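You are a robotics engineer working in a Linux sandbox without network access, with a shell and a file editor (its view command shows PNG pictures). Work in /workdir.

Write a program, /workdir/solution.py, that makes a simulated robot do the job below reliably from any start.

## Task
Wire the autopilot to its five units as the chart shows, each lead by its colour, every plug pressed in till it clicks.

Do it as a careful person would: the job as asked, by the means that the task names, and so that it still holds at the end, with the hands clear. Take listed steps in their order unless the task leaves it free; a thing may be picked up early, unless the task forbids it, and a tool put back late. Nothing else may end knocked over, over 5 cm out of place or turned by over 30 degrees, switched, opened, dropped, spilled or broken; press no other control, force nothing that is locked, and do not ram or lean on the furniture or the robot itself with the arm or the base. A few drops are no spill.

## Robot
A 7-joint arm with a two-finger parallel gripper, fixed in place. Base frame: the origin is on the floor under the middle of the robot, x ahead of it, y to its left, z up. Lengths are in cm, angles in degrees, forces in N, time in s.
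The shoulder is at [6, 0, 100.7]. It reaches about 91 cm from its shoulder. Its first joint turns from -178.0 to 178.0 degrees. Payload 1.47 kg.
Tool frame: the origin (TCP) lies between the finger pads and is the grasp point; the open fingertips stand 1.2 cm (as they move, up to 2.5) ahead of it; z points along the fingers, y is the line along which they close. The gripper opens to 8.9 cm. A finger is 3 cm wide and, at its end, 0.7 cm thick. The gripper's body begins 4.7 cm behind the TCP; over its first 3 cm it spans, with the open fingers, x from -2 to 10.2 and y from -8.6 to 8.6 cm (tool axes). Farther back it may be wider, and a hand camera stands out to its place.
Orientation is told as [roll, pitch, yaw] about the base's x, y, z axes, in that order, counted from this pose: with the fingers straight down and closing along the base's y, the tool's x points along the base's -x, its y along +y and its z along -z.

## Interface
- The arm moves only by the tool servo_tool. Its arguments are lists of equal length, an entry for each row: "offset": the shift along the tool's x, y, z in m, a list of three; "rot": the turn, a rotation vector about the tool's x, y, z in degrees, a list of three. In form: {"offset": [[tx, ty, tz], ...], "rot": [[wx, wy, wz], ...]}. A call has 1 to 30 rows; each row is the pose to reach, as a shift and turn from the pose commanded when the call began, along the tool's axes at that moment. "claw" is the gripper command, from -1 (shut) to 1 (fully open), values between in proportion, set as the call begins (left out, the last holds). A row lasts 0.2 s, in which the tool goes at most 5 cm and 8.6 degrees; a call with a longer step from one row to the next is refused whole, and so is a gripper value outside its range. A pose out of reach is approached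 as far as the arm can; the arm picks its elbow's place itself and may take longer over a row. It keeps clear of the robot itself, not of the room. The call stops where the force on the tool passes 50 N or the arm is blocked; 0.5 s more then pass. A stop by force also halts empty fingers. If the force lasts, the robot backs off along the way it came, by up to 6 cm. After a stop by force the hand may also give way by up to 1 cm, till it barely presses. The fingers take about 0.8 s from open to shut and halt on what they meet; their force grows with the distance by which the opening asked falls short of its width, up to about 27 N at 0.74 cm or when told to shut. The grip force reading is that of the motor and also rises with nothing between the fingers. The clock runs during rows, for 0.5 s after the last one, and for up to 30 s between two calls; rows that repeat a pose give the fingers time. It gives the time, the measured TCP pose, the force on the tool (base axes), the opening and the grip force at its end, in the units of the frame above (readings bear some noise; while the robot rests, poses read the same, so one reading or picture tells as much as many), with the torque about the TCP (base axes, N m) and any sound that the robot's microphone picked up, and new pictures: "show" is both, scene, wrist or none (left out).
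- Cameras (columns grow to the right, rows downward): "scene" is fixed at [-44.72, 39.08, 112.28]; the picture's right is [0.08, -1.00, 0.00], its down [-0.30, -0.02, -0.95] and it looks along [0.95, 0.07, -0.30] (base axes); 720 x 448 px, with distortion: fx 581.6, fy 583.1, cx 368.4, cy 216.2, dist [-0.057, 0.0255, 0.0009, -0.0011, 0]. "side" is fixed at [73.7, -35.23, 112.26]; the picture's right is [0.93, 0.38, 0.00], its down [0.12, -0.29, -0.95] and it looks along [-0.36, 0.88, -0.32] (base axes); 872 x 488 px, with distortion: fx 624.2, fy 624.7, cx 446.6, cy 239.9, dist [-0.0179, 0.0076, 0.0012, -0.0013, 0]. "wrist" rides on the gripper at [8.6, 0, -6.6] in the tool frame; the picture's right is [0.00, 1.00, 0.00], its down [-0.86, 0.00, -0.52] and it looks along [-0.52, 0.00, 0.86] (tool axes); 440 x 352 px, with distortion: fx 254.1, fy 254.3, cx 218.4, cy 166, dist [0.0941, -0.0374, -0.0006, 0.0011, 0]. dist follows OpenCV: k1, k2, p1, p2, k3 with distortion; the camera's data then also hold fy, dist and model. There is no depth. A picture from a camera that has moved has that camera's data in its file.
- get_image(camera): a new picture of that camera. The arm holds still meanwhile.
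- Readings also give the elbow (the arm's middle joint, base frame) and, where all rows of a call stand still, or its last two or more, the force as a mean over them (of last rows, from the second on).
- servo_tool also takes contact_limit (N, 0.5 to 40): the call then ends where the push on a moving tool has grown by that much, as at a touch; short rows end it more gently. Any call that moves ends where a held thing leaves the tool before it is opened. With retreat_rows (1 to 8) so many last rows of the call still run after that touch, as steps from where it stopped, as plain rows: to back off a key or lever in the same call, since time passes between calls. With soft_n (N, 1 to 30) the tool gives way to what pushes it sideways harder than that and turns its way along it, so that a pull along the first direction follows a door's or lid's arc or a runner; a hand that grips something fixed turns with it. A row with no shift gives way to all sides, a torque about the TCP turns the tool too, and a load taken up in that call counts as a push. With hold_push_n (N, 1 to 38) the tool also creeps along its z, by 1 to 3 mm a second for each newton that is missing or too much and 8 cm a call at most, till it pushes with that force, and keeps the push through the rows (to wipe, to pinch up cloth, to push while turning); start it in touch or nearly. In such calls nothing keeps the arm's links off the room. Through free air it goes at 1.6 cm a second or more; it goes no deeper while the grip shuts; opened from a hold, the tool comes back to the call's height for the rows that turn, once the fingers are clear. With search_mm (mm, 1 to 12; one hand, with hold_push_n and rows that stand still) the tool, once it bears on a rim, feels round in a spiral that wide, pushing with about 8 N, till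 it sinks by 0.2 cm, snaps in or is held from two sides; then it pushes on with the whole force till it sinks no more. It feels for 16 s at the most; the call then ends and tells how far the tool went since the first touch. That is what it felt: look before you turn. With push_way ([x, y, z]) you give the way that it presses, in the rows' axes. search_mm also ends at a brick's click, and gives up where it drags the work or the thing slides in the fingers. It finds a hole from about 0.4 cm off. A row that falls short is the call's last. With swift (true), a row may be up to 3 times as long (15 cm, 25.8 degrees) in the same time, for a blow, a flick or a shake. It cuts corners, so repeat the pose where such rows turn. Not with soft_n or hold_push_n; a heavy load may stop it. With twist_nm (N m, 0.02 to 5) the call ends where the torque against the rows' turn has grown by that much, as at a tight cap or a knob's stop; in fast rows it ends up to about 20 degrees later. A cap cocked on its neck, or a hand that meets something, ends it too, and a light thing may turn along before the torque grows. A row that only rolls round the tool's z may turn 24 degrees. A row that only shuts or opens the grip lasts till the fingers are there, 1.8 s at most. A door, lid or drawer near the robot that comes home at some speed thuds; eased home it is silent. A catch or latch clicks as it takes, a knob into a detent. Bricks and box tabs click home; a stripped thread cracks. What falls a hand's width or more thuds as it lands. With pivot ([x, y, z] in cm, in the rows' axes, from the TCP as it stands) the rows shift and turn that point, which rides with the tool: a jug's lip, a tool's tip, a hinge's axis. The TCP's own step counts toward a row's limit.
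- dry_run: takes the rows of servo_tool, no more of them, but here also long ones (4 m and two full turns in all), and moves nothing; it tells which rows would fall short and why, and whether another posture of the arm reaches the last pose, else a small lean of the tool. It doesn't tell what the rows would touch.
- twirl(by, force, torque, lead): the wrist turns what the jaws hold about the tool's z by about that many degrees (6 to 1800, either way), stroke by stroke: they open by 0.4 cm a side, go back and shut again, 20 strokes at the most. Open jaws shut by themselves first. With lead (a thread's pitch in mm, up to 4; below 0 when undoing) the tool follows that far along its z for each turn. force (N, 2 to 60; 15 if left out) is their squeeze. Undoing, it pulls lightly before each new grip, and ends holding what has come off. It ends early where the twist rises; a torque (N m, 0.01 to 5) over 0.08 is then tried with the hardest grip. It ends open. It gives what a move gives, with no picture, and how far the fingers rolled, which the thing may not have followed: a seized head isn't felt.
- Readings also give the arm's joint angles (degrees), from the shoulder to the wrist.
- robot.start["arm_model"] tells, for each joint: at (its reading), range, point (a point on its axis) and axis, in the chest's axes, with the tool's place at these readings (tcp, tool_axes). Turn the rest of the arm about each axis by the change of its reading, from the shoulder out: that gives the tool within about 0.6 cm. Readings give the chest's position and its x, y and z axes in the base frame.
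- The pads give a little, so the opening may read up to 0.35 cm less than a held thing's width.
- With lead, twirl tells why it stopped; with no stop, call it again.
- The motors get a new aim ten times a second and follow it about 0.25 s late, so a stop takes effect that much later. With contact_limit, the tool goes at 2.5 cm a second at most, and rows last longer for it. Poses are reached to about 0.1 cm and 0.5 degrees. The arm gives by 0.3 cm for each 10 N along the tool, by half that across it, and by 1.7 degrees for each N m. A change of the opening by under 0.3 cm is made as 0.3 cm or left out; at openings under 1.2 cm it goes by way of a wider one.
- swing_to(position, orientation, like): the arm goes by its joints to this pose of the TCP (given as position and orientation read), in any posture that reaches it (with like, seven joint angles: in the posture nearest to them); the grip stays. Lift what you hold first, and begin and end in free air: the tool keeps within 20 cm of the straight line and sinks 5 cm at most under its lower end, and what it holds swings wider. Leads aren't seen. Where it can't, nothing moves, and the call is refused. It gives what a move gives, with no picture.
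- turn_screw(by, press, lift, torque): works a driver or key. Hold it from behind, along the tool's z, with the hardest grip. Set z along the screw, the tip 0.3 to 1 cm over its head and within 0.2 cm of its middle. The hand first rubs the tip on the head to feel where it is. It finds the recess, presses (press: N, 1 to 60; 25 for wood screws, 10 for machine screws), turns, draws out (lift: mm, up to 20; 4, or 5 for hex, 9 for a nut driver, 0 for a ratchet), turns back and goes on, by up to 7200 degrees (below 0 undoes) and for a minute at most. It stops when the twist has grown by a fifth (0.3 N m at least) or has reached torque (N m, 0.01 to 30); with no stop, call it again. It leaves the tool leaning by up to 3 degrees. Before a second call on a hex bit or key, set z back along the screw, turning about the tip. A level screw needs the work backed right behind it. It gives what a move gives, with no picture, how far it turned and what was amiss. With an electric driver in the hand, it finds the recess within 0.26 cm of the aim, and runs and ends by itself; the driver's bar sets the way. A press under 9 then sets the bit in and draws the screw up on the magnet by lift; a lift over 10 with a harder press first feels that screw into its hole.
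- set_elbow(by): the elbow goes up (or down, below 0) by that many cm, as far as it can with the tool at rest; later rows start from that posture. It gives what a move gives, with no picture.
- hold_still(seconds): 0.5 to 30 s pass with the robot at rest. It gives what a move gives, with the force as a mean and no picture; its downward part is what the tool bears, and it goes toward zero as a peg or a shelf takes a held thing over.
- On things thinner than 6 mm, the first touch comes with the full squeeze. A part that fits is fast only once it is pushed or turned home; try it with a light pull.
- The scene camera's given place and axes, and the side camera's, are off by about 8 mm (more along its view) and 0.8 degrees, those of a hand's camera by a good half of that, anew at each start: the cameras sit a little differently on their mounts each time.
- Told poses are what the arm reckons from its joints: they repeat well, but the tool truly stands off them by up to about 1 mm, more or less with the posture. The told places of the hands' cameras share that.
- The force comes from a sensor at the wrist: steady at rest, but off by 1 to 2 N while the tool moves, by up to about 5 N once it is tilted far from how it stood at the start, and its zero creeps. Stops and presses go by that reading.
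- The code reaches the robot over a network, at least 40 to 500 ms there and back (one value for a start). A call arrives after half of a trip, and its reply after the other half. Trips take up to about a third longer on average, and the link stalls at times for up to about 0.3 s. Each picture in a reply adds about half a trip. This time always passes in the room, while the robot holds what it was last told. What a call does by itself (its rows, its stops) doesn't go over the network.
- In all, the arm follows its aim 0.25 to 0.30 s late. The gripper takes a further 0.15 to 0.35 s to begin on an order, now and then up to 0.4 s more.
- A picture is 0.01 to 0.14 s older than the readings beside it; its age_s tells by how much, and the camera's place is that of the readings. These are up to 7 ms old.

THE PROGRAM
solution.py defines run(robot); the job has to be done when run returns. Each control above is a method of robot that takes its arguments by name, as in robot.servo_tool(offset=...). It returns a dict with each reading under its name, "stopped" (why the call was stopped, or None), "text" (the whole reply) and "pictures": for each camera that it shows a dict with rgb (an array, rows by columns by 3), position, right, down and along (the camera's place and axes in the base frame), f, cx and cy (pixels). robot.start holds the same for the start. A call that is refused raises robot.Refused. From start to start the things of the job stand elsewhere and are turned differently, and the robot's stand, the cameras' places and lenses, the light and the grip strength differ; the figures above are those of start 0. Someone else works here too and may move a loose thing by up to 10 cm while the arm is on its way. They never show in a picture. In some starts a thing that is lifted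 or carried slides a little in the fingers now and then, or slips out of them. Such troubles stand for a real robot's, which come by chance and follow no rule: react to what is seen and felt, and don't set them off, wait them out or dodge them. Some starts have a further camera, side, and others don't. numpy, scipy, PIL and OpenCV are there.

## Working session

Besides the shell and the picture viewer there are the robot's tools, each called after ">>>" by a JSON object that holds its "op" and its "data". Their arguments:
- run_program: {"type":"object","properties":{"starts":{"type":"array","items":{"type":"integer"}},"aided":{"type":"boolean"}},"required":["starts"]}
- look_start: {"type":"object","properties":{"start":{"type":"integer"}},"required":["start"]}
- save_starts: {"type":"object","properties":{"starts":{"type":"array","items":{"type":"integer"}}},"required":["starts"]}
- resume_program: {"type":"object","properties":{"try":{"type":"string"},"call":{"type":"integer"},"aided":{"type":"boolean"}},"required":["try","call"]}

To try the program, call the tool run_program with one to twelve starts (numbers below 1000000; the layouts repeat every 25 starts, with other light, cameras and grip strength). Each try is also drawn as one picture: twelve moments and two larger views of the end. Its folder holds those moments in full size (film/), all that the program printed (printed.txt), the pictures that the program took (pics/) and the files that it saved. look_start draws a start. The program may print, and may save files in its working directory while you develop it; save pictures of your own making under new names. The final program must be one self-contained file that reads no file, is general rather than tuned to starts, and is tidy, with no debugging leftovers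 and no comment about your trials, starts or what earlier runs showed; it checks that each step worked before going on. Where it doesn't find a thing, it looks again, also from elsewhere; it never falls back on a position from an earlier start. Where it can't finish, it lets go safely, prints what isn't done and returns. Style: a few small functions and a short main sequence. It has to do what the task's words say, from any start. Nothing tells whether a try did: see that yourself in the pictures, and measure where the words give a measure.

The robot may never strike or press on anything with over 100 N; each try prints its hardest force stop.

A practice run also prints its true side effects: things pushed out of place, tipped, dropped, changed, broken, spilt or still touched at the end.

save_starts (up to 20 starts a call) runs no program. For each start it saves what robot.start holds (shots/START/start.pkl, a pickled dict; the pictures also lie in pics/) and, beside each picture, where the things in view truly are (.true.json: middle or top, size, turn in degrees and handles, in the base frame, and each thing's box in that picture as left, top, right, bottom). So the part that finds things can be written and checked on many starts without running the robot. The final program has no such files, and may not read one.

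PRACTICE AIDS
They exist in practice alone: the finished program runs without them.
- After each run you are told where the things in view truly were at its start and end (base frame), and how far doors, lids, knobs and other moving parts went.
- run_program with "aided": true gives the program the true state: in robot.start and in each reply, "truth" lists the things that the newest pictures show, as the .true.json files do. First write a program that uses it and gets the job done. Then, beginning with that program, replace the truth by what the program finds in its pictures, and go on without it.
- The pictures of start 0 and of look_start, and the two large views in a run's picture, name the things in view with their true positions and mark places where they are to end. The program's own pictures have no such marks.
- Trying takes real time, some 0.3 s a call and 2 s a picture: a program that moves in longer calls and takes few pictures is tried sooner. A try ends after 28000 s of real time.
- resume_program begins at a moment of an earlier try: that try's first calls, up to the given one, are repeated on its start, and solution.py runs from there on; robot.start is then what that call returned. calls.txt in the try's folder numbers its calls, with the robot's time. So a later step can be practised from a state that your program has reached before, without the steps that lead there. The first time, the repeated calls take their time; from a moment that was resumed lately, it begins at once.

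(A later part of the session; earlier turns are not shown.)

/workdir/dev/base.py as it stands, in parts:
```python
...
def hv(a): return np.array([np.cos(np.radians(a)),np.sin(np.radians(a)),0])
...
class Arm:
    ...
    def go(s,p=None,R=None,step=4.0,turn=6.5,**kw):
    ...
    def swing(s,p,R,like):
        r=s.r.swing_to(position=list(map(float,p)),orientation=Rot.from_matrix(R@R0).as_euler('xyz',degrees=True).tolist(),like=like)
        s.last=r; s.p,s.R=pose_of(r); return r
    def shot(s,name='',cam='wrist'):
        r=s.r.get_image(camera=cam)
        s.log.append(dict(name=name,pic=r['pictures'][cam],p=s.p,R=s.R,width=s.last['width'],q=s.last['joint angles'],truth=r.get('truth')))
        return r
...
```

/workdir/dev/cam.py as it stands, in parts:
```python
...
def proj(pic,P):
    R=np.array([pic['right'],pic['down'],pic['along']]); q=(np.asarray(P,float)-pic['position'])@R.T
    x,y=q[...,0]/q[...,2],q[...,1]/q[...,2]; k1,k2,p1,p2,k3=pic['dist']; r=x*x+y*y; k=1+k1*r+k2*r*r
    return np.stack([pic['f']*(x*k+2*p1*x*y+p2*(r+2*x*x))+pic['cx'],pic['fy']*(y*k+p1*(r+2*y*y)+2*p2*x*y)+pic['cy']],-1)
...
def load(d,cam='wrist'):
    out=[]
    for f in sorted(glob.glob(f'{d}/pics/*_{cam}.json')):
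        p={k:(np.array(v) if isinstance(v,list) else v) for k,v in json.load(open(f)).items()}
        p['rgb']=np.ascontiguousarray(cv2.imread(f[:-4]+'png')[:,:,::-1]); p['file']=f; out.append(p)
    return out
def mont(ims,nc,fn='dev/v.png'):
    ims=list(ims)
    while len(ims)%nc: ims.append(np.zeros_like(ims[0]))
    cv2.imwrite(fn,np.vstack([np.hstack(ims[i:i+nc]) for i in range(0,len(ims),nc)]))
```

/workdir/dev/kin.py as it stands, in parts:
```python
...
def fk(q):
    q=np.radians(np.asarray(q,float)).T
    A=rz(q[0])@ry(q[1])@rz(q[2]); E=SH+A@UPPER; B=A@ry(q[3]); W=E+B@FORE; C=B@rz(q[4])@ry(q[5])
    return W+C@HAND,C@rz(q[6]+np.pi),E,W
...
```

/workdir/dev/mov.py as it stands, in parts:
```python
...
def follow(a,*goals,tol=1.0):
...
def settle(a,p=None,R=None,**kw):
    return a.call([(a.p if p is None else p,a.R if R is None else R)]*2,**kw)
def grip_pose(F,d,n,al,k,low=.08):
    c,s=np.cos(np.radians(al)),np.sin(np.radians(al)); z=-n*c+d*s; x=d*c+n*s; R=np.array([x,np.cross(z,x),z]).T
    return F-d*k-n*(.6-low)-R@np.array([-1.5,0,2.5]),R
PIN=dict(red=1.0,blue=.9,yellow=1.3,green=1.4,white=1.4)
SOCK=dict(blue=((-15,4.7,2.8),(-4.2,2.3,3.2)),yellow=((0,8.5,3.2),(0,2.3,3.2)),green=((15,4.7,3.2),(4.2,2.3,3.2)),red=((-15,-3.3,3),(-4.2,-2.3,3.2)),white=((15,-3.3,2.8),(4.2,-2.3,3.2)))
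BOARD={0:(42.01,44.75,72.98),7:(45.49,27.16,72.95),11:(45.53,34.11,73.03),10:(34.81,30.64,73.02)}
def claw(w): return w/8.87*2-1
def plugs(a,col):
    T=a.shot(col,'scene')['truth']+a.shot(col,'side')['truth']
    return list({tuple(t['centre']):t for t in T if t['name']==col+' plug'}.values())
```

```bash
cd /workdir && cat dev/cam.py dev/ba1.py dev/e6.py dev/show.py; nproc; free -g
```

```text
import numpy as np,cv2
def proj(pic,P):
    R=np.array([pic['right'],pic['down'],pic['along']]); q=(np.asarray(P,float)-pic['position'])@R.T
    x,y=q[...,0]/q[...,2],q[...,1]/q[...,2]; k1,k2,p1,p2,k3=pic['dist']; r=x*x+y*y; k=1+k1*r+k2*r*r
    return np.stack([pic['f']*(x*k+2*p1*x*y+p2*(r+2*x*x))+pic['cx'],pic['fy']*(y*k+p1*(r+2*y*y)+2*p2*x*y)+pic['cy']],-1)
def ortho(pic,o,a,b,ra,rb,s):
    A,B=np.meshgrid(np.arange(ra[0],ra[1],1/s),np.arange(rb[0],rb[1],1/s))
    uv=proj(pic,o+A[...,None]*a+B[...,None]*b).astype(np.float32)
    return cv2.remap(np.ascontiguousarray(pic['rgb'][:,:,::-1]),uv[...,0],uv[...,1],cv2.INTER_CUBIC)
def grid(im,ra,rb,s,st=1):
    g=im.copy()
    for x in range(int(np.ceil(ra[0])),int(ra[1])+1):
        if x%st==0: cv2.line(g,(int((x-ra[0])*s),0),(int((x-ra[0])*s),im.shape[0]),(0,255,255) if x else (0,0,255),1); cv2.putText(im,str(x),(int((x-ra[0])*s)+2,12),0,.4,(255,0,0),1)
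    for y in range(int(np.ceil(rb[0])),int(rb[1])+1):
        if y%st==0: cv2.line(g,(0,int((y-rb[0])*s)),(im.shape[1],int((y-rb[0])*s)),(0,255,255) if y else (0,0,255),1); cv2.putText(im,str(y),(2,int((y-rb[0])*s)-2),0,.4,(255,0,0),1)
    return cv2.addWeighted(im,.75,g,.25,0)
from scipy.spatial.transform import Rotation as Rot
def fixed(pic,x):
    pic=dict(pic); A=np.array([pic['right'],pic['down'],pic['along']]).T; x=np.array(x,float)
    pic['position']=pic['position']+A@x[:3]; B=A@Rot.from_rotvec(x[3:6],degrees=True).as_matrix()
    pic['right'],pic['down'],pic['along']=B.T; return pic
HE={0:[-0.42,-0.07,-0.57,0.33,-0.35,-0.12],7:[-0.62,0.41,-0.56,-0.1,-0.13,-0.07],11:[-0.45,0.26,-0.35,0.17,-0.14,0.18],10:[0.04,0.19,-0.95,0.08,0.14,-0.49]}
import json,glob
def load(d,cam='wrist'):
    out=[]
    for f in sorted(glob.glob(f'{d}/pics/*_{cam}.json')):
        p={k:(np.array(v) if isinstance(v,list) else v) for k,v in json.load(open(f)).items()}
        p['rgb']=np.ascontiguousarray(cv2.imread(f[:-4]+'png')[:,:,::-1]); p['file']=f; out.append(p)
    return out
def mont(ims,nc,fn='dev/v.png'):
    ims=list(ims)
    while len(ims)%nc: ims.append(np.zeros_like(ims[0]))
    cv2.imwrite(fn,np.vstack([np.hstack(ims[i:i+nc]) for i in range(0,len(ims),nc)]))
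import sys;sys.path.insert(0,'dev')
from cam import *
from base import *
from scipy.optimize import least_squares
import pickle
S={'aG':(-4.2,2.1,1.3,.55),'aR':(0,2.1,1.25,.85),'aH':(4.2,2.1,.42,0),'aP':(-4.2,-2.5,.62,0),'aB':(4.2,-2.5,.42,0),
 'uG':(-14.7,4.4,1.3,.55),'uR':(0,8.2,1.25,.85),'uH':(14.8,4.4,.42,0),'uP':(-14.7,-3.4,.62,0),'uB':(14.7,-3.4,.42,0)}
def fixed(l,x):
    pic=dict(l['pic']); A=np.array([pic['right'],pic['down'],pic['along']]).T
    pic['position']=pic['position']+A@x[:3]; B=A@Rot.from_rotvec(x[3:6],degrees=True).as_matrix()
    pic['right'],pic['down'],pic['along']=B.T; return pic
def find(pic,P,X,Y,w,h,rng,s=40):
    hw=w/2+.35; hh=(h or w)/2+.35
    n=int(round(rng*s)); a=int(hw*s); b=int(hh*s)
    im=ortho(pic,P,X,Y,(-(a+n)/s,(a+n+.5)/s),(-(b+n)/s,(b+n+.5)/s),s).astype(np.float32)
    gx,gy=np.meshgrid(np.arange(-a,a+1)/s,np.arange(-b,b+1)/s)
    d=np.maximum(abs(gx)-w/2,abs(gy)-h/2) if h else np.hypot(gx,gy)-w/2
    sig=.55*np.linalg.norm(P-pic['position'])/pic['f']
    from scipy.special import ndtr
    B=np.stack([np.ones(d.size),ndtr(-d/sig).ravel(),ndtr((.07-d)/sig).ravel()],1); Q=np.linalg.qr(B)[0]
    ex=0;tot=0
    for c in range(3):
        ch=np.ascontiguousarray(im[...,c]); ch=ch-ch.mean()
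        r=[cv2.matchTemplate(ch,Q[:,k].reshape(d.shape).astype(np.float32),cv2.TM_CCORR) for k in range(3)]
        ex=ex+r[1]**2+r[2]**2; tot=tot+cv2.matchTemplate(ch*ch,np.ones(d.shape,np.float32),cv2.TM_CCORR)-r[0]**2
    sc=ex/(tot+d.size*3*4); j,i=np.unravel_index(np.argmax(sc),sc.shape)
    if not(0<i<2*n and 0<j<2*n): return None,0
    sub=lambda a,b,c:.5*(a-c)/(a-2*b+c)
    return P+X*(i-n+sub(*sc[j,i-1:i+2]))/s+Y*(j-n+sub(*sc[j-1:j+2,i]))/s,sc[j,i]
for s,C,u in ((0,(42.49,44.015),45.3),(7,(46.27,27.26),44.8),(11,(46.03,33.94),44.85),(10,None,45)):
    L=pickle.load(open(f'runs/005_start{s}/log.pkl','rb'))
    if C is None: C=(L[1]['p']+np.array([.85,.86,0]))[:2]
    X,Y=hv(u-90),hv(u); names=list(S); P=np.array([np.array([*C,75.8])+X*S[k][0]+Y*S[k][1] for k in names]); x=np.zeros(6)
    for rng in (1.0,.5,.3):
        obs=[]
        for i,l in enumerate(L[1:],1):
            pic=fixed(l,x)
            for j,k in enumerate(names):
                uv=proj(pic,P[j])
                if not(15<uv[0]<425 and 15<uv[1]<337) or np.linalg.norm(P[j]-pic['position'])>36: continue
                q,sc=find(pic,P[j],X,Y,*S[k][2:],rng)
                if sc>.6: obs.append((i,j,proj(pic,q),sc))
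        def res(v):
            pics={i:fixed(L[i],v[:6]) for i in range(len(L))}; Q=v[6:].reshape(-1,3)
            return np.concatenate([proj(pics[i],Q[j])-uv for i,j,uv,_ in obs])
        o=least_squares(res,np.r_[x,P.ravel()],loss='soft_l1',f_scale=.7); x=o.x[:6];P=o.x[6:].reshape(-1,3)
        print(s,len(obs),'rms',np.sqrt(np.mean(o.fun**2)).round(2),'med',np.median(abs(o.fun)).round(2),x.round(2),np.round(np.percentile([o[3] for o in obs],[5,50]),2))
    X=unit((P[7]+P[9]-P[5]-P[8])*[1,1,0]);Y=np.cross(UP,X); c=P[[0,2,3,4]].mean(0)
    print('yaw',np.degrees(np.arctan2(Y[1],Y[0])).round(2),c.round(2)); print(' '.join(f'{k}:{(p-c)@X:.2f},{(p-c)@Y:.2f},{p[2]:.2f}' for k,p in zip(names,P)))
    r=o.fun.reshape(-1,2); print('per view',[(i,r[[o[0]==i for o in obs]].mean(0).round(1).tolist()) for i in sorted({o[0] for o in obs})])
def run(robot):
    a=Arm(robot); B=np.array(BOARD[7]); X,Y=hv(-45),hv(45)
    a.swing(*fk([45,-10,0,115,0,60,0])[:2],[45,-10,0,115,0,60,0])
    for col in ('blue','white','red'):
        t=min(plugs(a,col),key=lambda t:np.hypot(t['centre'][0]-6,t['centre'][1]))
        d=hv(t['yaw']+90); c=np.array(t['centre']); c[2]=B[2]+.6; F=c+d*(1.3-PIN[col]/2)
        p,R=grip_pose(F,d,UP,55,1.87)
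        follow(a,(p+UP*14,R),(p+UP*3,R)); settle(a,p+UP*3,R,claw=claw(3)); a.go(p,R); settle(a,p,R); a.shot('pre')
        r=settle(a,claw=-1); r=settle(a); print(col,brief(r)); a.shot('grip')
        Fh,dh,nh=a.R.T@(F-a.p),a.R.T@d,a.R.T@UP
        a.go(a.p+UP*3); a.shot('lift')
        s=SOCK[col][0]; S=B+X*s[0]+Y*s[1]+UP*s[2]
        n=-Y if col=='blue' else -hv(45+(60 if col=='red' else -60))
        Ri=np.array([-UP,n,np.cross(-UP,n)]).T@np.array([dh,nh,np.cross(dh,nh)]); pi=S-Ri@Fh
        follow(a,(a.p+UP*6,a.R),(pi+UP*7,Ri)); a.shot('','scene'); a.shot('','side')
        a.go(pi+UP*(PIN[col]+.3),Ri); r=settle(a,pi+UP*(PIN[col]+.3),Ri); print(brief(r)); a.shot('hover')
        r=settle(a,hold_push_n=25,search_mm=4,push_way=(-a.R.T@UP).tolist()); print(brief(r),a.p-pi); a.shot('in')
        r=settle(a,claw=claw(2.8)); a.go(a.p-a.R[:,2]*5); a.shot('off'); a.go(a.p+UP*12)
        print([(t['centre'],t['yaw'],t['tilt']) for t in plugs(a,col)],S)
    a.save()
import pickle,cv2,numpy as np,sys
L=pickle.load(open(sys.argv[1],'rb')); sc=float(sys.argv[2]); nc=int(sys.argv[3]); idx=[int(i) for i in sys.argv[4:]] or range(len(L))
ims=[]
for i in idx:
    im=np.ascontiguousarray(L[i]['pic']['rgb'][:,:,::-1]); im=cv2.resize(im,(int(440*sc),int(352*sc)),interpolation=cv2.INTER_CUBIC)
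    cv2.putText(im,f"{i} {L[i]['name']}",(5,18),0,.6,(0,255,255),2); ims.append(im)
while len(ims)%nc: ims.append(np.zeros_like(ims[0]))
cv2.imwrite('dev/v.png',np.vstack([np.hstack(ims[i:i+nc]) for i in range(0,len(ims),nc)]))
2
               total        used        free      shared  buff/cache   available
Mem:               3           0           3           0           0           3
Swap:              0           0           0
```

View /workdir/start0/pics/000_scene.png

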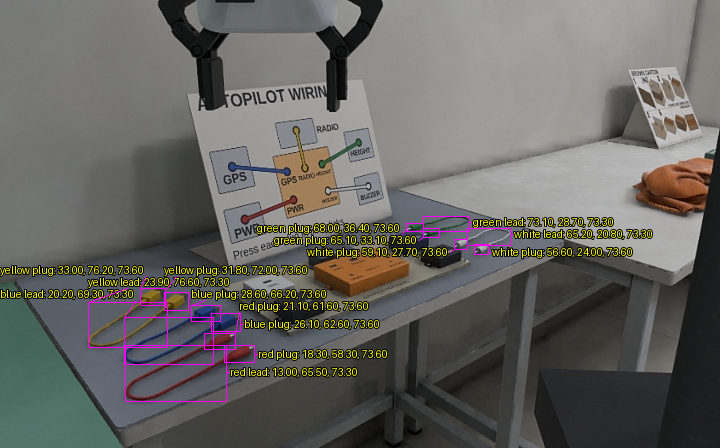

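```bash
cd /workdir && python3 -c "
import sys;sys.path.insert(0,'dev')
from cam import *
L=load('runs/010_start7')
mont([p['rgb'][:,:,::-1] for p in L[:12]],4)
"; cat runs/009_start7/printed.txt | cut -c1-400; ls runs/009_start7 runs/009_start7/film; cat shots/0/pics/*scene.true.json | head -c 3500
```

```text
  maxstep [23.  7. 18.  6.  9.  4. 15.] end [106.  51. -24.  89. -31.  73. 132.] [0.02]
  refused [27.49 48.24 92.61] [24.87 50.97 89.69] [108.  27. -29. 100. -33.  74. 111.] [114.  41. -34.  89. -29.  80. 123.]
blue clock: 21.2 | position: [24.87, 51.04, 75.69] | orientation: [-0.2, 55.0, 151.0] | wrist_force: [0.3, 0.1, 1.5] | mean force: [0.32, 0.14, 1.48] | width: 1.68 | finger_force: 28.0 | joint angles: [105.7, 54.3, -23.9, 87.5, -30.5, 71.3, 133.5]
  maxstep [5. 3. 5. 3. 3. 3. 9.] end [  98.    9.  -54.  144.  -54.   -8. -123.] [2.84]
  refused [24.78 51.01 78.65] [24.78 51.01 84.65] [106.  51. -24.  88. -31.  74. 132.] [117.  49. -39.  90. -22.  75. 123.]
  refused [24.78 51.01 84.65] [29.49 46.49 85.12] [117.  49. -39.  90. -22.  75. 123.] [133.  35. -61. 122. -15.  38.  18.]
clock: 39.4 | position: [36.69, 39.56, 80.01] | orientation: [-0.4, -35.0, 45.0] | wrist_force: [0.2, 0.1, 0.2] | width: 1.72 | finger_force: 28.0 | joint angles: [101.3, 29.3, -58.4, 143.0, -49.8, -24.9, -117.2]
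clock: 45.6 | position: [36.65, 39.49, 78.92] | orientation: [0.4, -38.5, 44.8] | wrist_force: [-0.4, 0.3, 2.3] | mean force: [-1.38, -1.97, 9.54] | width: 1.72 | finger_force: 28.4 | joint angles: [104.4, 37.5, -60.6, 145.2, -40.8, -35.0, -119.9] | the tool went since the first touch: [-0.03, -0.09, -0.61] | heard: snap | stopped in row 2: it sank and bears again, or is held from two sides; the c
!! clock: 51.1 | position: [34.51, 37.35, 89.71] | orientation: [0.4, -38.6, 44.8] | wrist_force: [0.3, 0.5, -0.2] | width: 2.81 | finger_force: 0.0 | joint angles: [175.3, 8.2, -132.4, 150.5, -60.3, -7.5, -117.9] | out of reach, approached as far as the arm can: row 2 (row 2: joint 1 at its end (1 is at the shoulder); short by 1.0 cm and 0.0 degrees)
[([38.3, 41.1, 76.9], 135.0, 1), ([32.1, 47.0, 74.1], 118.0, 69)] [38.21 41.09 75.75]
  maxstep [61. 26. 58. 16. 22. 15. 13.] end [ 143.  -77. -125.   56.  -14.  103. -126.] [7.86]
white clock: 73.6 | position: [58.68, 2.22, 75.65] | orientation: [-0.2, 54.8, -47.1] | wrist_force: [0.3, 0.5, 0.5] | mean force: [0.34, 0.36, 0.5] | width: 1.2 | finger_force: 28.8 | joint angles: [142.8, -82.3, -121.0, 54.5, -19.6, 102.6, -125.4]
  maxstep [ 8.  5.  9. 15. 10.  9.  6.] end [118. -45. -88. 140. -97.  61. -75.] [0.79]
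clock: 85.8 | position: [51.69, 14.74, 80.58] | orientation: [0.0, -35.1, -15.1] | wrist_force: [0.3, 0.4, -0.4] | width: 1.2 | finger_force: 27.7 | joint angles: [125.7, -44.5, -100.2, 139.7, -105.0, 57.3, -67.8]
clock: 90.2 | position: [51.75, 14.83, 78.7] | orientation: [-0.5, -39.2, -15.5] | wrist_force: [0.6, 0.2, 0.1] | mean force: [-1.02, -0.78, 8.73] | width: 1.2 | finger_force: 28.0 | joint angles: [130.7, -45.1, -104.9, 140.4, -112.3, 60.3, -60.4] | the tool went since the first touch: [-0.09, 0.08, -1.09] | heard: snap | stopped in row 2: it sank and bears again, or is held from two sides; the co
[([53.8, 14.2, 76.4], 71.0, 0), ([59.4, 11.1, 73.9], 43.0, 68)] [53.76 14.22 75.75]
  maxstep [20. 11. 18.  3.  9.  9. 12.] end [130.  42. -43. 116. -20.  65. 135.] [0.1]
  refused [25.1  35.81 90.47] [20.61 39.63 89.69] [151.  24. -70. 127. -28.  67.  96.] [145.  33. -60. 116. -20.  75. 126.]
  refused [20.61 39.63 89.69] [20.61 39.63 78.69] [145.  33. -60. 116. -20.  75. 126.] [130.  42. -43. 116. -20.  65. 135.]
red clock: 117.4 | position: [20.57, 39.64, 75.68] | orientation: [-0.4, 54.7, 146.6] | wrist_force: [0.8, -0.1, -0.1] | mean force: [0.72, -0.01, 0.03] | width: 1.2 | finger_force: 27.9 | joint angles: [111.4, 38.7, -22.2, 114.4, -32.9, 67.0, 146.4]
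  maxstep [9. 7. 8. 6. 9. 7. 9.] end [123. -32. -86. 150.   2.  19. 108.] [0.66]
  refused [20.56 39.67 78.67] [20.56 39.67 84.67] [112.  34. -23. 115. -34.  70. 145.] [130.  32. -43. 117. -26.  72. 135.]
clock: 130.7 | position: [33.12, 33.33, 80.33] | orientation: [0.3, -35.4, 104.8] | wrist_force: [0.0, 0.5, -0.1] | width: 1.2 | finger_force: 27.4 | joint angles: [139.4, -34.4, -103.6, 150.4, 4.2, 10.3, 101.1]
clock: 135.6 | position: [33.23, 33.38, 78.91] | orientation: [0.3, -39.5, 106.2] | wrist_force: [-0.5, 0.0, 0.5] | mean force: [-0.57, -0.53, 10.06] | width: 1.2 | finger_force: 27.9 | joint angles: [140.6, -41.0, -108.0, 149.9, 2.8, 8.3, 95.8] | the tool went since the first touch: [0.1, 0.0, -0.92] | heard: snap | stopped in row 2: it sank and bears again, or is held from two sides; the command
[([32.6, 35.4, 76.8], -169.0, 1), ([28.7, 41.7, 73.9], -134.0, 67)] [32.55 35.43 75.95]
runs/009_start7:
calls.txt
film
film.png
log.pkl
pics
printed.txt
solution.py

runs/009_start7/film:
00_0s.png
01_16s.png
02_30s.png
03_46s.png
04_52s.png
05_64s.png
06_80s.png
07_90s.png
08_97s.png
09_116s.png
10_126s.png
11_142s.png
{"time_s": 0.0, "things": [{"name": "red lead", "centre": [13.0, 65.5, 73.3], "corners": [[8.2, 67.0, 73.2], [16.4, 59.9, 73.6], [19.2, 63.2, 73.6], [10.4, 69.6, 73.2]], "top_z": 73.6, "box": [125, 345, 226, 401]}, {"name": "red plug", "centre": [18.3, 58.3, 73.6], "size": [1.2, 1.2, 3.6], "yaw": -130.0, "tilt": 90, "foot_top_z": [73.0, 74.2], "box": [224, 345, 254, 362]}, {"name": "red plug", "centre": [21.1, 61.6, 73.6], "size": [1.2, 1.2, 3.6], "yaw": -130.0, "tilt": 90, "foot_top_z": [73.0, 74.2], "box": [204, 333, 235, 349]}, {"name": "blue lead", "centre": [20.2, 69.3, 73.3], "corners": [[15.4, 70.6, 73.2], [24.1, 63.9, 73.6], [26.6, 67.6, 73.6],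 [17.5, 73.3, 73.2]], "top_z": 73.6, "box": [124, 317, 213, 364]}, {"name": "blue plug", "centre": [26.1, 62.6, 73.6], "size": [1.7, 1.2, 3.5], "yaw": -124.0, "tilt": 90, "foot_top_z": [73.0, 74.2], "box": [211, 313, 240, 331]}, {"name": "blue plug", "centre": [28.6, 66.2, 73.6], "size": [1.7, 1.2, 3.5], "yaw": -124.0, "tilt": 90, "foot_top_z": [73.0, 74.2], "box": [191, 305, 220, 321]}, {"name": "yellow lead", "centre": [23.9, 76.6, 73.3], "corners": [[19.3, 76.2, 73.2], [29.3, 72.7, 73.6], [30.5, 76.9, 73.6], [19.7, 79.4, 73.2]], "top_z": 73.6, "box": [88, 302, 167, 347]}, {"name": "yellow plug", "centre": [31.8, 72.0, 73.6], "size": [1.7, 1.2, 3.9], "yaw": -106.0, "tilt": 90, "foot_top_z": [73.0, 74.2], "box": [164, 292, 188, 310]}, {"name": "yellow plug", "centre": [33.0, 76.2, 73.6], "size": [1.7, 1.2, 3.9], "yaw": -106.0, "tilt": 90, "foot_top_z": [73.0, 74.2], "box": [140, 288, 165, 305]}, {"name": "green lead", "centre": [73.1, 28.7, 73.3], "corners": [[67.1, 31.3, 73.6], [75.6, 24.2, 73.2], [77.5, 26.6, 73.2], [70.0, 34.5, 73.6]], "top_z": 73.6, "box": [423, 216, 469, 231]}, {"name": "green plug", "centre": [65.1, 33.1, 73.6], "size": [1.2, 1.2, 4.0], "yaw": 47.0, "tilt": 90, "foot_top_z": [73.0, 74.2], "box": [423, 228, 439, 237]}, {"name": "green plug", "centre": [68.0, 36.4, 73.6], "size": [1.2, 1.2, 4.0], "yaw": 47.0, "tilt": 90, "foot_top_z": [73.0, 74.2], "box": [406, 223, 423, 231]}, {"name": "white lead", "centre": [65.2, 20.8, 73.3], "corners": [[58.9, 22.5, 73.6], [68.3, 16.7, 73.2], [69.8, 19.3, 73.2], [61.3, 26.1, 73.6]], "top_z": 73.6, "box": [467, 228, 510, 245]}, {"name": "white plug", "centre": [56.6, 24.0, 73.6], "size": [1.2, 1.2, 4.0], "yaw": 56.0, "tilt": 90, "foot_top_z": [73.0, 74.2], "box": [474, 244, 488, 254]}, {"name": "white plug", "centre":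 [59.1, 27.7, 73.6], "size": [1.2, 1.2, 4.0], "yaw": 56.0, "tilt": 90, "foot_top_z": [73.0, 74.2], "box": [454, 239, 467, 249]}]}
```

View /workdir/dev/v.png

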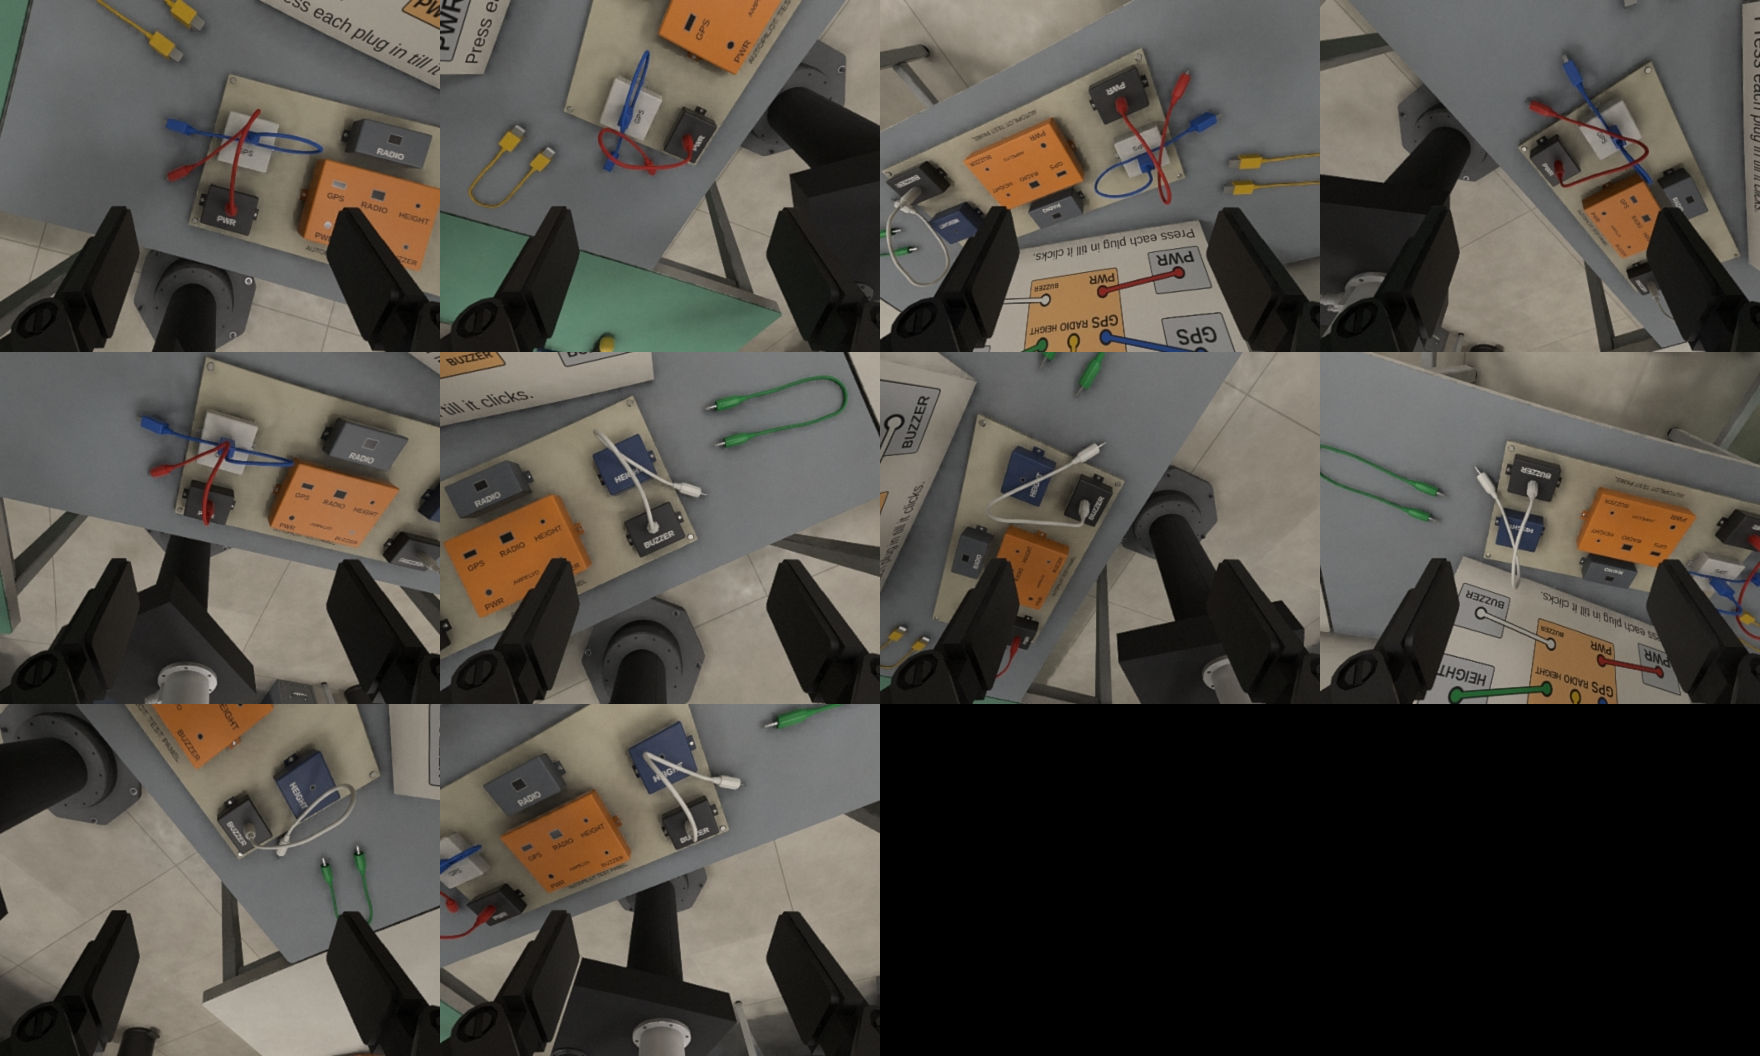

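```bash
cd /workdir && python3 -c "
import pickle,json,numpy as np
for s in range(0,25,3):
    d=pickle.load(open(f'shots/{s}/start.pkl','rb'))
    print(s,d['chest position'],d['position'],d['orientation'],d['joint angles'],list(d['pictures']))
print(d.keys()); print(d['arm_model'])
t=json.load(open([f for f in __import__('glob').glob('shots/7/pics/*scene.true.json')][0]))
for x in t['things']:
    if 'plug' not in x['name'] and 'lead' not in x['name']: print({k:v for k,v in x.items() if k!='box'})
"
cat > dev/e9.py <<'E'
def run(robot):
    a=Arm(robot); B=np.array(BOARD[7]); X,Y=hv(-45),hv(45)
    a.swing(*fk([45,-10,0,115,0,60,0])[:2],[45,-10,0,115,0,60,0])
    col='blue'
    t=min(plugs(a,col),key=lambda t:np.hypot(t['centre'][0]-6,t['centre'][1]))
    d=hv(t['yaw']+90); c=np.array(t['centre']); c[2]=B[2]+.6; F=c+d*(1.3-PIN[col]/2)
    p,R=grip_pose(F,d,UP,55,1.87)
    follow(a,(p+UP*14,R),(p+UP*3,R)); settle(a,p+UP*3,R,claw=claw(3)); a.go(p,R); settle(a,p,R)
    r=settle(a,claw=-1); r=settle(a)
    Fh,dh,nh=a.R.T@(F-a.p),a.R.T@d,a.R.T@UP
    def rep(n):
        robot.hold_still(seconds=1.5); print(n,(a.p+a.R@Fh).round(1),[(t['centre'],t['yaw'],t['tilt']) for t in plugs(a,col)])
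    for h in (4,4,6,8):
        follow(a,(a.p+UP*h,a.R)); rep('lift')
    n=-Y; Ri=np.array([-UP,n,np.cross(-UP,n)]).T@np.array([dh,nh,np.cross(dh,nh)])
    for h in (25,18,14,10,7,4):
        follow(a,(np.r_[F[:2],73+h]-Ri@Fh,Ri)); rep('down')
    s=SOCK[col][0]; S=B+X*s[0]+Y*s[1]+UP*s[2]; pi=S-Ri@Fh
    follow(a,(a.p+UP*14,Ri),(pi+UP*16-X*6,Ri)); rep('over')
    follow(a,(pi+UP*3,Ri)); rep('near')
    a.go(pi+UP*(PIN[col]+.3),Ri); r=settle(a,pi+UP*(PIN[col]+.3),Ri); a.shot('hover')
    r=settle(a,hold_push_n=25,search_mm=4,push_way=(-a.R.T@UP).tolist()); print(r['text'],a.p-pi); rep('in')
    p0=a.p
    for k in range(1,8):
        r=settle(a,p0+UP*.1*k); print(k,(a.p-p0).round(2),r['mean force'] if 'mean force' in r else r['wrist_force'],r.get('heard'))
    rep('pulled'); print(r.keys())
E
cat dev/base.py dev/kin.py dev/mov.py dev/e9.py > solution.py
```

```text
0 [-0.0, 0.0, 100.7] [1.44, 49.05, 107.62] [0.0, 0.0, 0.0] [95.1, 2.8, 0.3, 95.7, 0.0, 81.5, -84.6] ['scene', 'wrist', 'side']
3 [-0.0, -0.01, 100.7] [41.12, 21.2, 105.79] [-0.1, 0.1, -0.1] [59.4, -14.8, -24.8, 115.9, -6.3, 77.9, -143.2] ['scene', 'wrist', 'side']
6 [0.01, -0.01, 100.7] [37.05, 20.76, 107.52] [0.0, 0.0, 0.0] [53.4, -21.4, -16.0, 119.4, -5.9, 81.2, -140.6] ['scene', 'wrist', 'side']
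9 [-0.01, 0.02, 100.71] [-1.55, 44.13, 107.02] [0.0, 0.0, 0.0] [99.0, -6.2, 0.7, 106.8, 0.1, 79.4, -80.4] ['scene', 'wrist', 'side']
12 [0.0, -0.01, 100.7] [37.42, 11.55, 104.41] [0.0, 0.0, -0.1] [68.1, -37.0, -35.9, 129.9, -20.9, 82.0, -138.8] ['scene', 'wrist', 'side']
15 [-0.0, 0.0, 100.68] [38.67, 36.82, 108.36] [0.0, 0.0, 0.0] [48.3, 2.8, 0.1, 94.5, 0.0, 82.7, -131.6] ['scene', 'wrist', 'side']
18 [0.01, -0.01, 100.72] [39.69, 35.76, 103.71] [0.0, 0.0, -0.1] [46.1, 2.3, 0.6, 102.7, 0.0, 75.0, -133.2] ['scene', 'wrist', 'side']
21 [0.0, -0.0, 100.7] [14.81, 46.26, 100.02] [0.0, 0.0, 0.0] [78.5, -0.9, 0.7, 112.5, 0.0, 68.5, -100.8] ['scene', 'wrist', 'side']
24 [0.0, -0.02, 100.69] [44.18, 13.76, 104.12] [0.0, 0.0, -0.1] [94.0, -33.5, -58.2, 118.0, -28.3, 82.2, -135.1] ['scene', 'wrist', 'side']
dict_keys(['stopped', 'text', 'clock', 'position', 'orientation', 'wrist_force', 'moment', 'width', 'finger_force', 'joint angles', 'elbow', 'chest position', 'chest axes', 'pictures', 'arm_model'])
{'at': [94.04, -33.52, -58.24, 117.99, -28.31, 82.24, -135.11], 'range': [[-175.0, 175.0], [-116.0, 118.0], [-175.0, 175.0], [-3.0, 181.0], [-175.0, 175.0], [-95.0, 178.0], [-175.0, 175.0]], 'point': [[6.0, 0.0, 0.0], [6.0, 0.0, 0.0], [7.14, -16.14, 24.43], [11.43, -13.53, 25.95], [38.76, 8.42, 28.11], [38.76, 8.42, 28.11], [44.16, 13.77, 18.41]], 'axis': [[0.0, 0.0, 1.0], [-0.9975, -0.0704, 0.0], [0.0389, -0.5509, 0.8337], [-0.575, 0.67, 0.4696], [0.7034, 0.698, -0.1345], [-0.7044, 0.7098, -0.0005], [0.0007, 0.0, -1.0]], 'slides': [False, False, False, False, False, False, False], 'tcp': [44.17, 13.77, 3.43], 'tool_axes': [[-1.0, 0.002, -0.0007], [0.002, 1.0, 0.0], [0.0007, 0.0, -1.0]]}
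```

>>> {"op": "run_program", "data": {"starts": [7], "aided": true}}

```text
start 7: the program ran to its end; ended at 118 s after 85 calls; force stops 0; side effects: ap blue lead a is still touched; picture: runs/012_start7/film.png
truly, at the start (base frame, cm): red lead middle [16.3, 44.9, 73.3]; red plug middle [22.5, 38.4, 73.6], turned -123.0 degrees; red plug middle [24.9, 42.1, 73.6], turned -123.0 degrees; blue lead middle [20.3, 56.1, 73.3]; blue plug middle [26.8, 49.9, 73.6], turned -119.0 degrees; blue plug middle [28.9, 53.7, 73.6], turned -119.0 degrees; yellow lead middle [33.6, 64.1, 73.3]; yellow plug middle [35.3, 55.0, 73.6], turned -155.0 degrees; yellow plug middle [39.3, 56.9, 73.6], turned -155.0 degrees; green lead middle [73.2, 3.1, 73.3]; green plug middle [66.4, 9.2, 73.6], turned 35.0 degrees; green plug middle [70.0, 11.7, 73.6], turned 35.0 degrees; white lead middle [64.7, -1.0, 73.3]; white plug middle [57.0, 4.0, 73.6], turned 43.0 degrees; white plug middle [60.2, 7.0, 73.6], turned 43.0 degrees
truly, at the end (base frame, cm): red lead middle [16.3, 44.9, 73.3]; red plug middle [22.5, 38.4, 73.6], turned -123.0 degrees; red plug middle [24.9, 42.1, 73.6], turned -123.0 degrees; blue lead middle [41.7, 42.4, 77.0]; blue plug middle [38.2, 41.0, 77.3], turned 134.0 degrees; blue plug middle [33.4, 47.8, 73.9], turned 148.0 degrees; yellow lead middle [33.6, 64.1, 73.3]; yellow plug middle [35.3, 55.0, 73.6], turned -155.0 degrees; yellow plug middle [39.3, 56.9, 73.6], turned -155.0 degrees; green lead middle [73.2, 3.1, 73.3]; green plug middle [66.4, 9.2, 73.6], turned 35.0 degrees; green plug middle [70.0, 11.7, 73.6], turned 35.0 degrees; white lead middle [64.7, -1.0, 73.3]; white plug middle [57.0, 4.0, 73.6], turned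 43.0 degrees; white plug middle [60.2, 7.0, 73.6], turned 43.0 degrees; wiring chart middle [64.2, 41.4, 87.5], turned -57.0 degrees
.5, 91.9], 134.0, 1), ([31.1, 48.5, 74.8], -157.0, 12)]
  maxstep [18.  6. 17.  1. 15.  2. 12.] end [  11.    4.   55.  136.  -63.   16. -102.] [0.27]
down [27.5 49.5 87. ] [([27.5, 49.5, 87.9], 134.0, 1), ([31.6, 48.6, 74.8], -157.0, 28)]
  maxstep [23.  5. 24.  1. 12.  3.  9.] end [ 35.   9.  31. 135. -79.  16. -87.] [0.36]
down [27.5 49.5 83. ] [([27.5, 49.5, 83.9], 134.0, 1), ([32.1, 48.9, 74.6], -160.0, 45)]
  maxstep [41.  4. 42.  1.  4.  6.  6.] end [ 90.  14. -27. 133. -83.   5. -78.] [4.27]
down [27.5 49.5 80. ] [([27.5, 49.5, 80.9], 134.0, 1), ([32.5, 49.0, 74.3], -163.0, 64)]
  maxstep [24.  9. 26.  4. 15. 10. 15.] end [103.  24. -41. 128. -99.  -2. -57.] [8.62]
down [27.6 49.5 77. ] [([27.5, 49.5, 77.9], 134.0, 1), ([32.6, 49.1, 74.1], -163.0, 71)]
  maxstep [18.  9. 16.  5. 19.  8. 20.] end [ 121.  -12.  -62.  138.  -57.   20. -120.] [0.01]
over [33.9 45.3 91.7] [([33.9, 45.4, 92.6], 134.0, 1), ([31.8, 47.9, 74.7], -153.0, 30)]
  maxstep [9. 6. 6. 2. 8. 7. 6.] end [  98.   21.  -53.  145.  -42.  -19. -129.] [0.01]
near [38.3 41.1 78.7] [([38.2, 41.1, 79.6], 135.0, 1), ([33.4, 47.8, 73.9], 148.0, 89)]
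clock: 102.1
position: [36.64, 39.48, 78.71]
orientation: [0.1, -39.0, 44.0]
wrist_force: [-0.1, 0.5, 0.6]
mean force: [-0.98, -1.68, 9.18]
moment: [-0.07, 0.06, -0.01]
width: 1.72
finger_force: 28.0
joint angles: [101.8, 34.3, -55.1, 146.9, -31.6, -32.8, -128.8]
elbow: [6.29, 19.5, 123.19]
joints allow a turn about the tool's z of: [360.0, -120.0]
the tool went since the first touch: [-0.11, -0.09, -0.79]
chest position: [0.01, 0.02, 100.7]
chest axes: [[1.0, 0.0, 0.0], [0.0, 1.0, 0.0], [0.0, 0.0, 1.0]]
heard: snap
stopped in row 2: it sank and bears again, or is held from two sides; the commanded pose is now the measured one [-0.05 -0.13 -0.1 ]
in [38.3 41.1 75.8] [([38.2, 41.0, 76.7], 134.0, 3), ([33.4, 47.8, 73.9], 147.0, 89)]
1 [0. 0. 0.] [0.7, 0.6, -2.4] None
2 [0.01 0.01 0.02] [1.1, 1.2, -8.2] None
3 [0.   0.02 0.33] [-0.5, -0.2, -8.2] None
4 [-0.03  0.06  0.83] [-3.3, -3.5, 0.8] pop
5 [-0.02  0.05  0.79] [-4.8, -3.8, 5.6] None
6 [-0.03  0.    0.63] [-5.4, -4.7, 7.5] None
7 [-0.03  0.    0.63] [-5.2, -4.0, 6.0] None
pulled [38.3 41.1 76.4] [([38.2, 41.0, 77.3], 134.0, 3), ([33.4, 47.8, 73.9], 148.0, 89)]
dict_keys(['stopped', 'text', 'clock', 'position', 'orientation', 'wrist_force', 'moment', 'width', 'finger_force', 'joint angles', 'elbow', "joints allow a turn about the tool's z of", 'chest position', 'chest axes', 'truth', 'pictures'])
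```

```bash
cd /workdir && grep -v maxstep runs/012_start7/printed.txt | head -8; python3 -c "
import sys;sys.path.insert(0,'dev')
from cam import *
L=load('runs/012_start7','side');M=load('runs/012_start7','scene');print(len(L),len(M))
def crop(p,c,w):
    uv=proj(p,np.array(c)); x,y=int(uv[0]),int(uv[1]); im=cv2.copyMakeBorder(p['rgb'][:,:,::-1],200,200,200,200,0)
    return cv2.resize(im[y+200-w:y+200+w,x+200-w:x+200+w],(280,280),interpolation=cv2.INTER_CUBIC)
idx=[2,3,4,5,6,7,8,9,10,11,12,13]
ims=[crop(L[i],(30,48,85),100) for i in idx]+[crop(M[i],(30,48,85),120) for i in idx]
mont(ims,6)
"
```

```text
lift [27.5 49.5 77.6] [([26.8, 49.9, 77.6], -120.0, 90), ([28.9, 53.7, 73.6], -119.0, 90)]
lift [27.5 49.5 81.5] [([26.7, 49.9, 81.6], -119.0, 90), ([29.1, 53.6, 73.8], -118.0, 78)]
lift [27.5 49.5 87.6] [([26.7, 49.9, 87.6], -119.0, 90), ([29.3, 53.5, 74.1], -111.0, 59)]
lift [27.5 49.5 95.4] [([26.7, 49.8, 95.5], -119.0, 90), ([29.3, 53.7, 74.6], -8.0, 43)]
down [27.5 49.5 98. ] [([27.5, 49.5, 98.9], 134.0, 1), ([30.8, 48.6, 79.2], -151.0, 4)]
down [27.5 49.5 91. ] [([27.5, 49.5, 91.9], 134.0, 1), ([31.1, 48.5, 74.8], -157.0, 12)]
down [27.5 49.5 87. ] [([27.5, 49.5, 87.9], 134.0, 1), ([31.6, 48.6, 74.8], -157.0, 28)]
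down [27.5 49.5 83. ] [([27.5, 49.5, 83.9], 134.0, 1), ([32.1, 48.9, 74.6], -160.0, 45)]
16 16
```

View /workdir/dev/v.png

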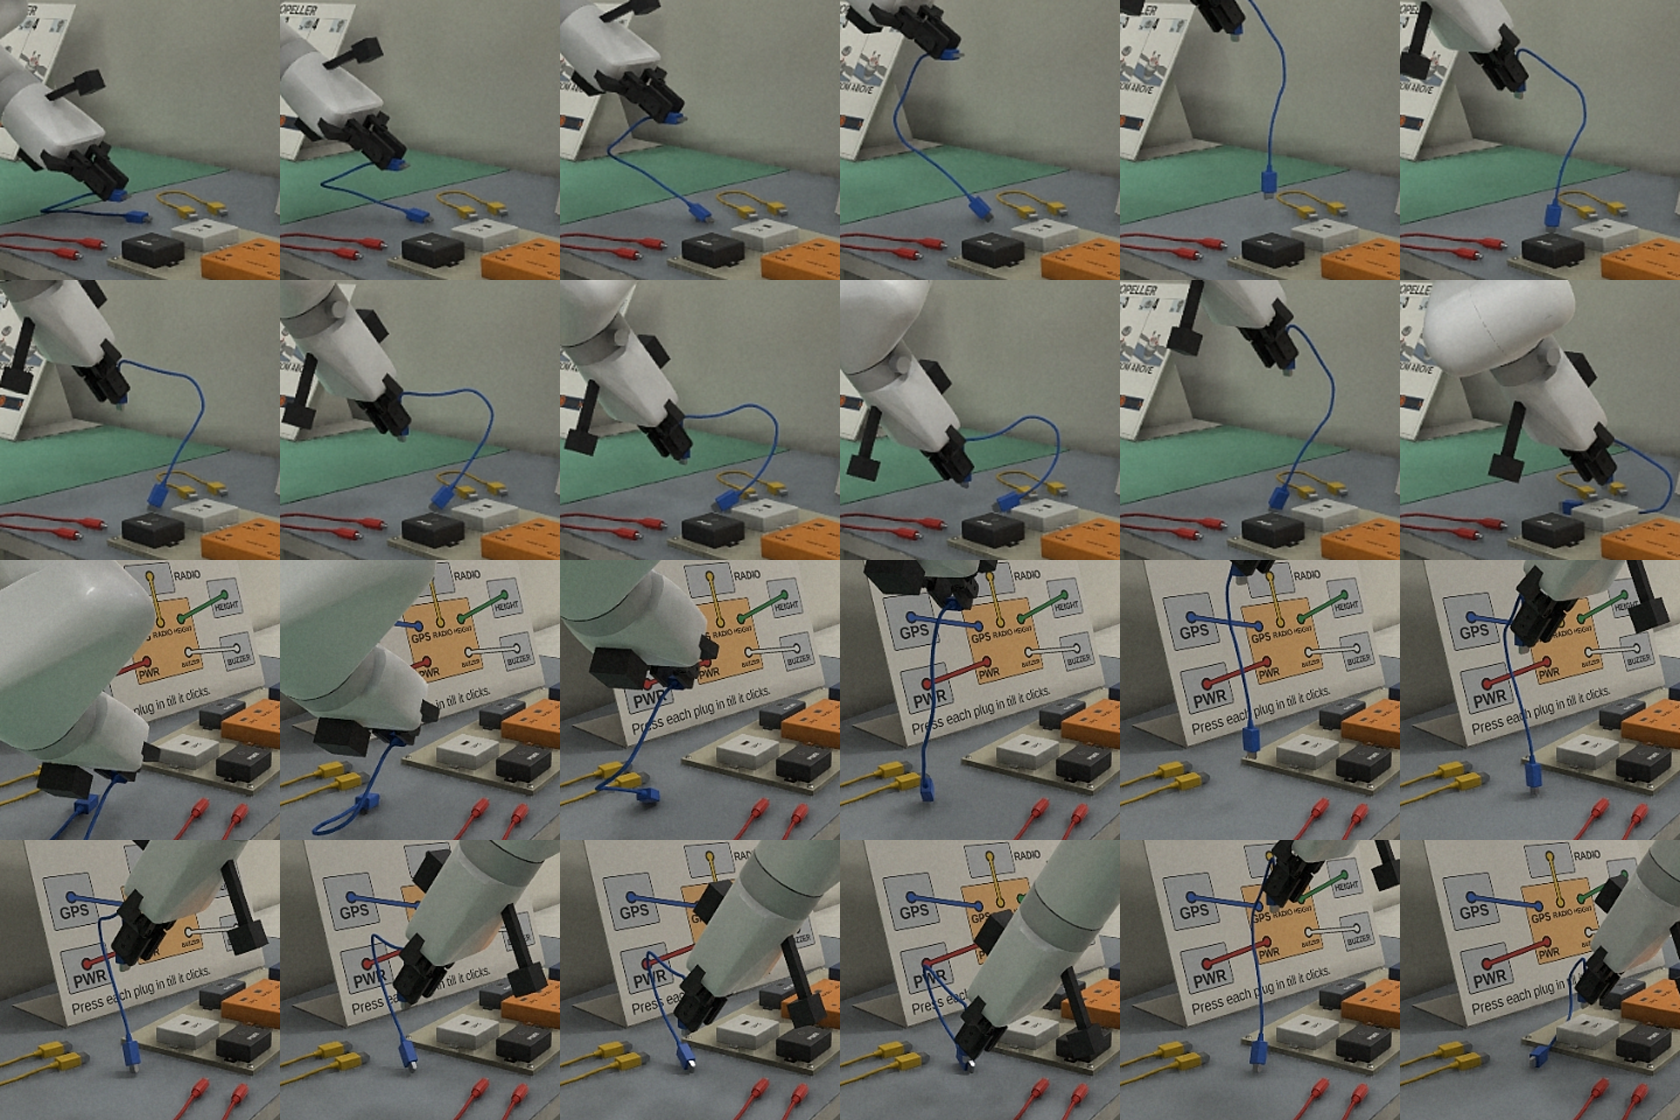

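```bash
cd /workdir && cat dev/lay.py | head -30; cat dev/e3.py; python3 -c "
import cv2
for f in ['lay','m_scene0','m_wrist0']: print(cv2.imread(f'dev/{f}.png').shape)"
```

```text
import json,glob,numpy as np,cv2
ims=[]
col=dict(red=(0,0,255),blue=(255,0,0),yellow=(0,200,220),green=(0,160,0),white=(120,120,120))
for s in range(25):
    T={}
    for f in glob.glob(f'shots/{s}/pics/*.true.json'):
        for t in json.load(open(f))['things']:
            T[(t['name'],tuple(t['centre']))]=t
    im=np.full((380,380,3),255,np.uint8)
    P=lambda p:(int(300-p[1]*3),int(320-p[0]*3))
    cv2.circle(im,P((6,0)),5,(0,0,0),-1)
    out=[]
    for (n,c),t in sorted(T.items()):
        k=col.get(n.split()[0],(0,0,0))
        if 'corners' in t: cv2.polylines(im,[np.array([P(p) for p in t['corners']])],True,k,1)
        else:
            cv2.circle(im,P(c),3,k,-1); out.append((n[:3],c,t.get('yaw'),t.get('tilt')))
    cv2.putText(im,str(s),(5,30),0,1,(0,0,0),2);ims.append(im)
    print(s,len(T),sorted({n for n,c in T}-{a+b for a in col for b in(' lead',' plug')}),[(o[0],o[1][2],o[2],o[3]) for o in out])
cv2.imwrite('dev/lay.png',np.vstack([np.hstack(ims[i:i+5]) for i in range(0,25,5)]))
def hit(pic,uv,z):
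    K=np.array([[pic['f'],0,pic['cx']],[0,pic['fy'],pic['cy']],[0,0,1]])
    n=cv2.undistortPoints(np.array(uv,float).reshape(-1,1,2),K,pic['dist']).reshape(-1,2)
    d=n[:,:1]*pic['right']+n[:,1:]*pic['down']+pic['along']
    return pic['position']+d*((z-pic['position'][2])/d[:,2])[:,None]
def orange(pic):
    h=cv2.cvtColor(pic['rgb'],cv2.COLOR_RGB2HSV); m=(h[...,0]>7)&(h[...,0]<19)&(h[...,1]>150)&(h[...,2]>70)
    n,lab,st,ce=cv2.connectedComponentsWithStats(m.astype(np.uint8)); i=1+np.argmax(st[1:,4])
    ys,xs=np.nonzero(lab==i); return hit(pic,np.c_[xs,ys],75.5)
def run(robot):
    a=Arm(robot)
    b=45
    r=a.swing(SH+hv(b)*48+UP*2,tool(b,20),[b,-10,0,110,0,60,0]); print(brief(r))
    pic=a.shot('first')['pictures']['wrist']
    P=orange(pic); (cx,cy),(w,h),an=cv2.minAreaRect(P[:,:2].astype(np.float32)); C=np.array([cx,cy,75.5])
    u=min([an+90*k for k in range(-4,4)],key=lambda x:abs(x-bearing(C))); print(C,u,w,h)
    U=hv(u);V=hv(u+90)
    a.view(C-U*3,30,u,15,'over')
    a.view(C,17,u,25,'ap')
    a.view(C+V*11,17,u+60,10,'l60',roll=-10)
    a.view(C+V*11,17,u,30,'l')
    a.view(C+V*25-U*1,22,u+15,25,'leads l')
    a.view(C+V*5,20,u+110,0,'l110')
    a.view(C,17,u,45,'ap45')
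    a.view(C-V*11,17,u,30,'r')
    a.view(C-V*25-U*1,22,u-15,25,'leads r')
    a.view(C-V*8,17,u-70,10,'r70',roll=10)
    a.save()
(1900, 1900, 3)
(1200, 1920, 3)
(1056, 1320, 3)
```

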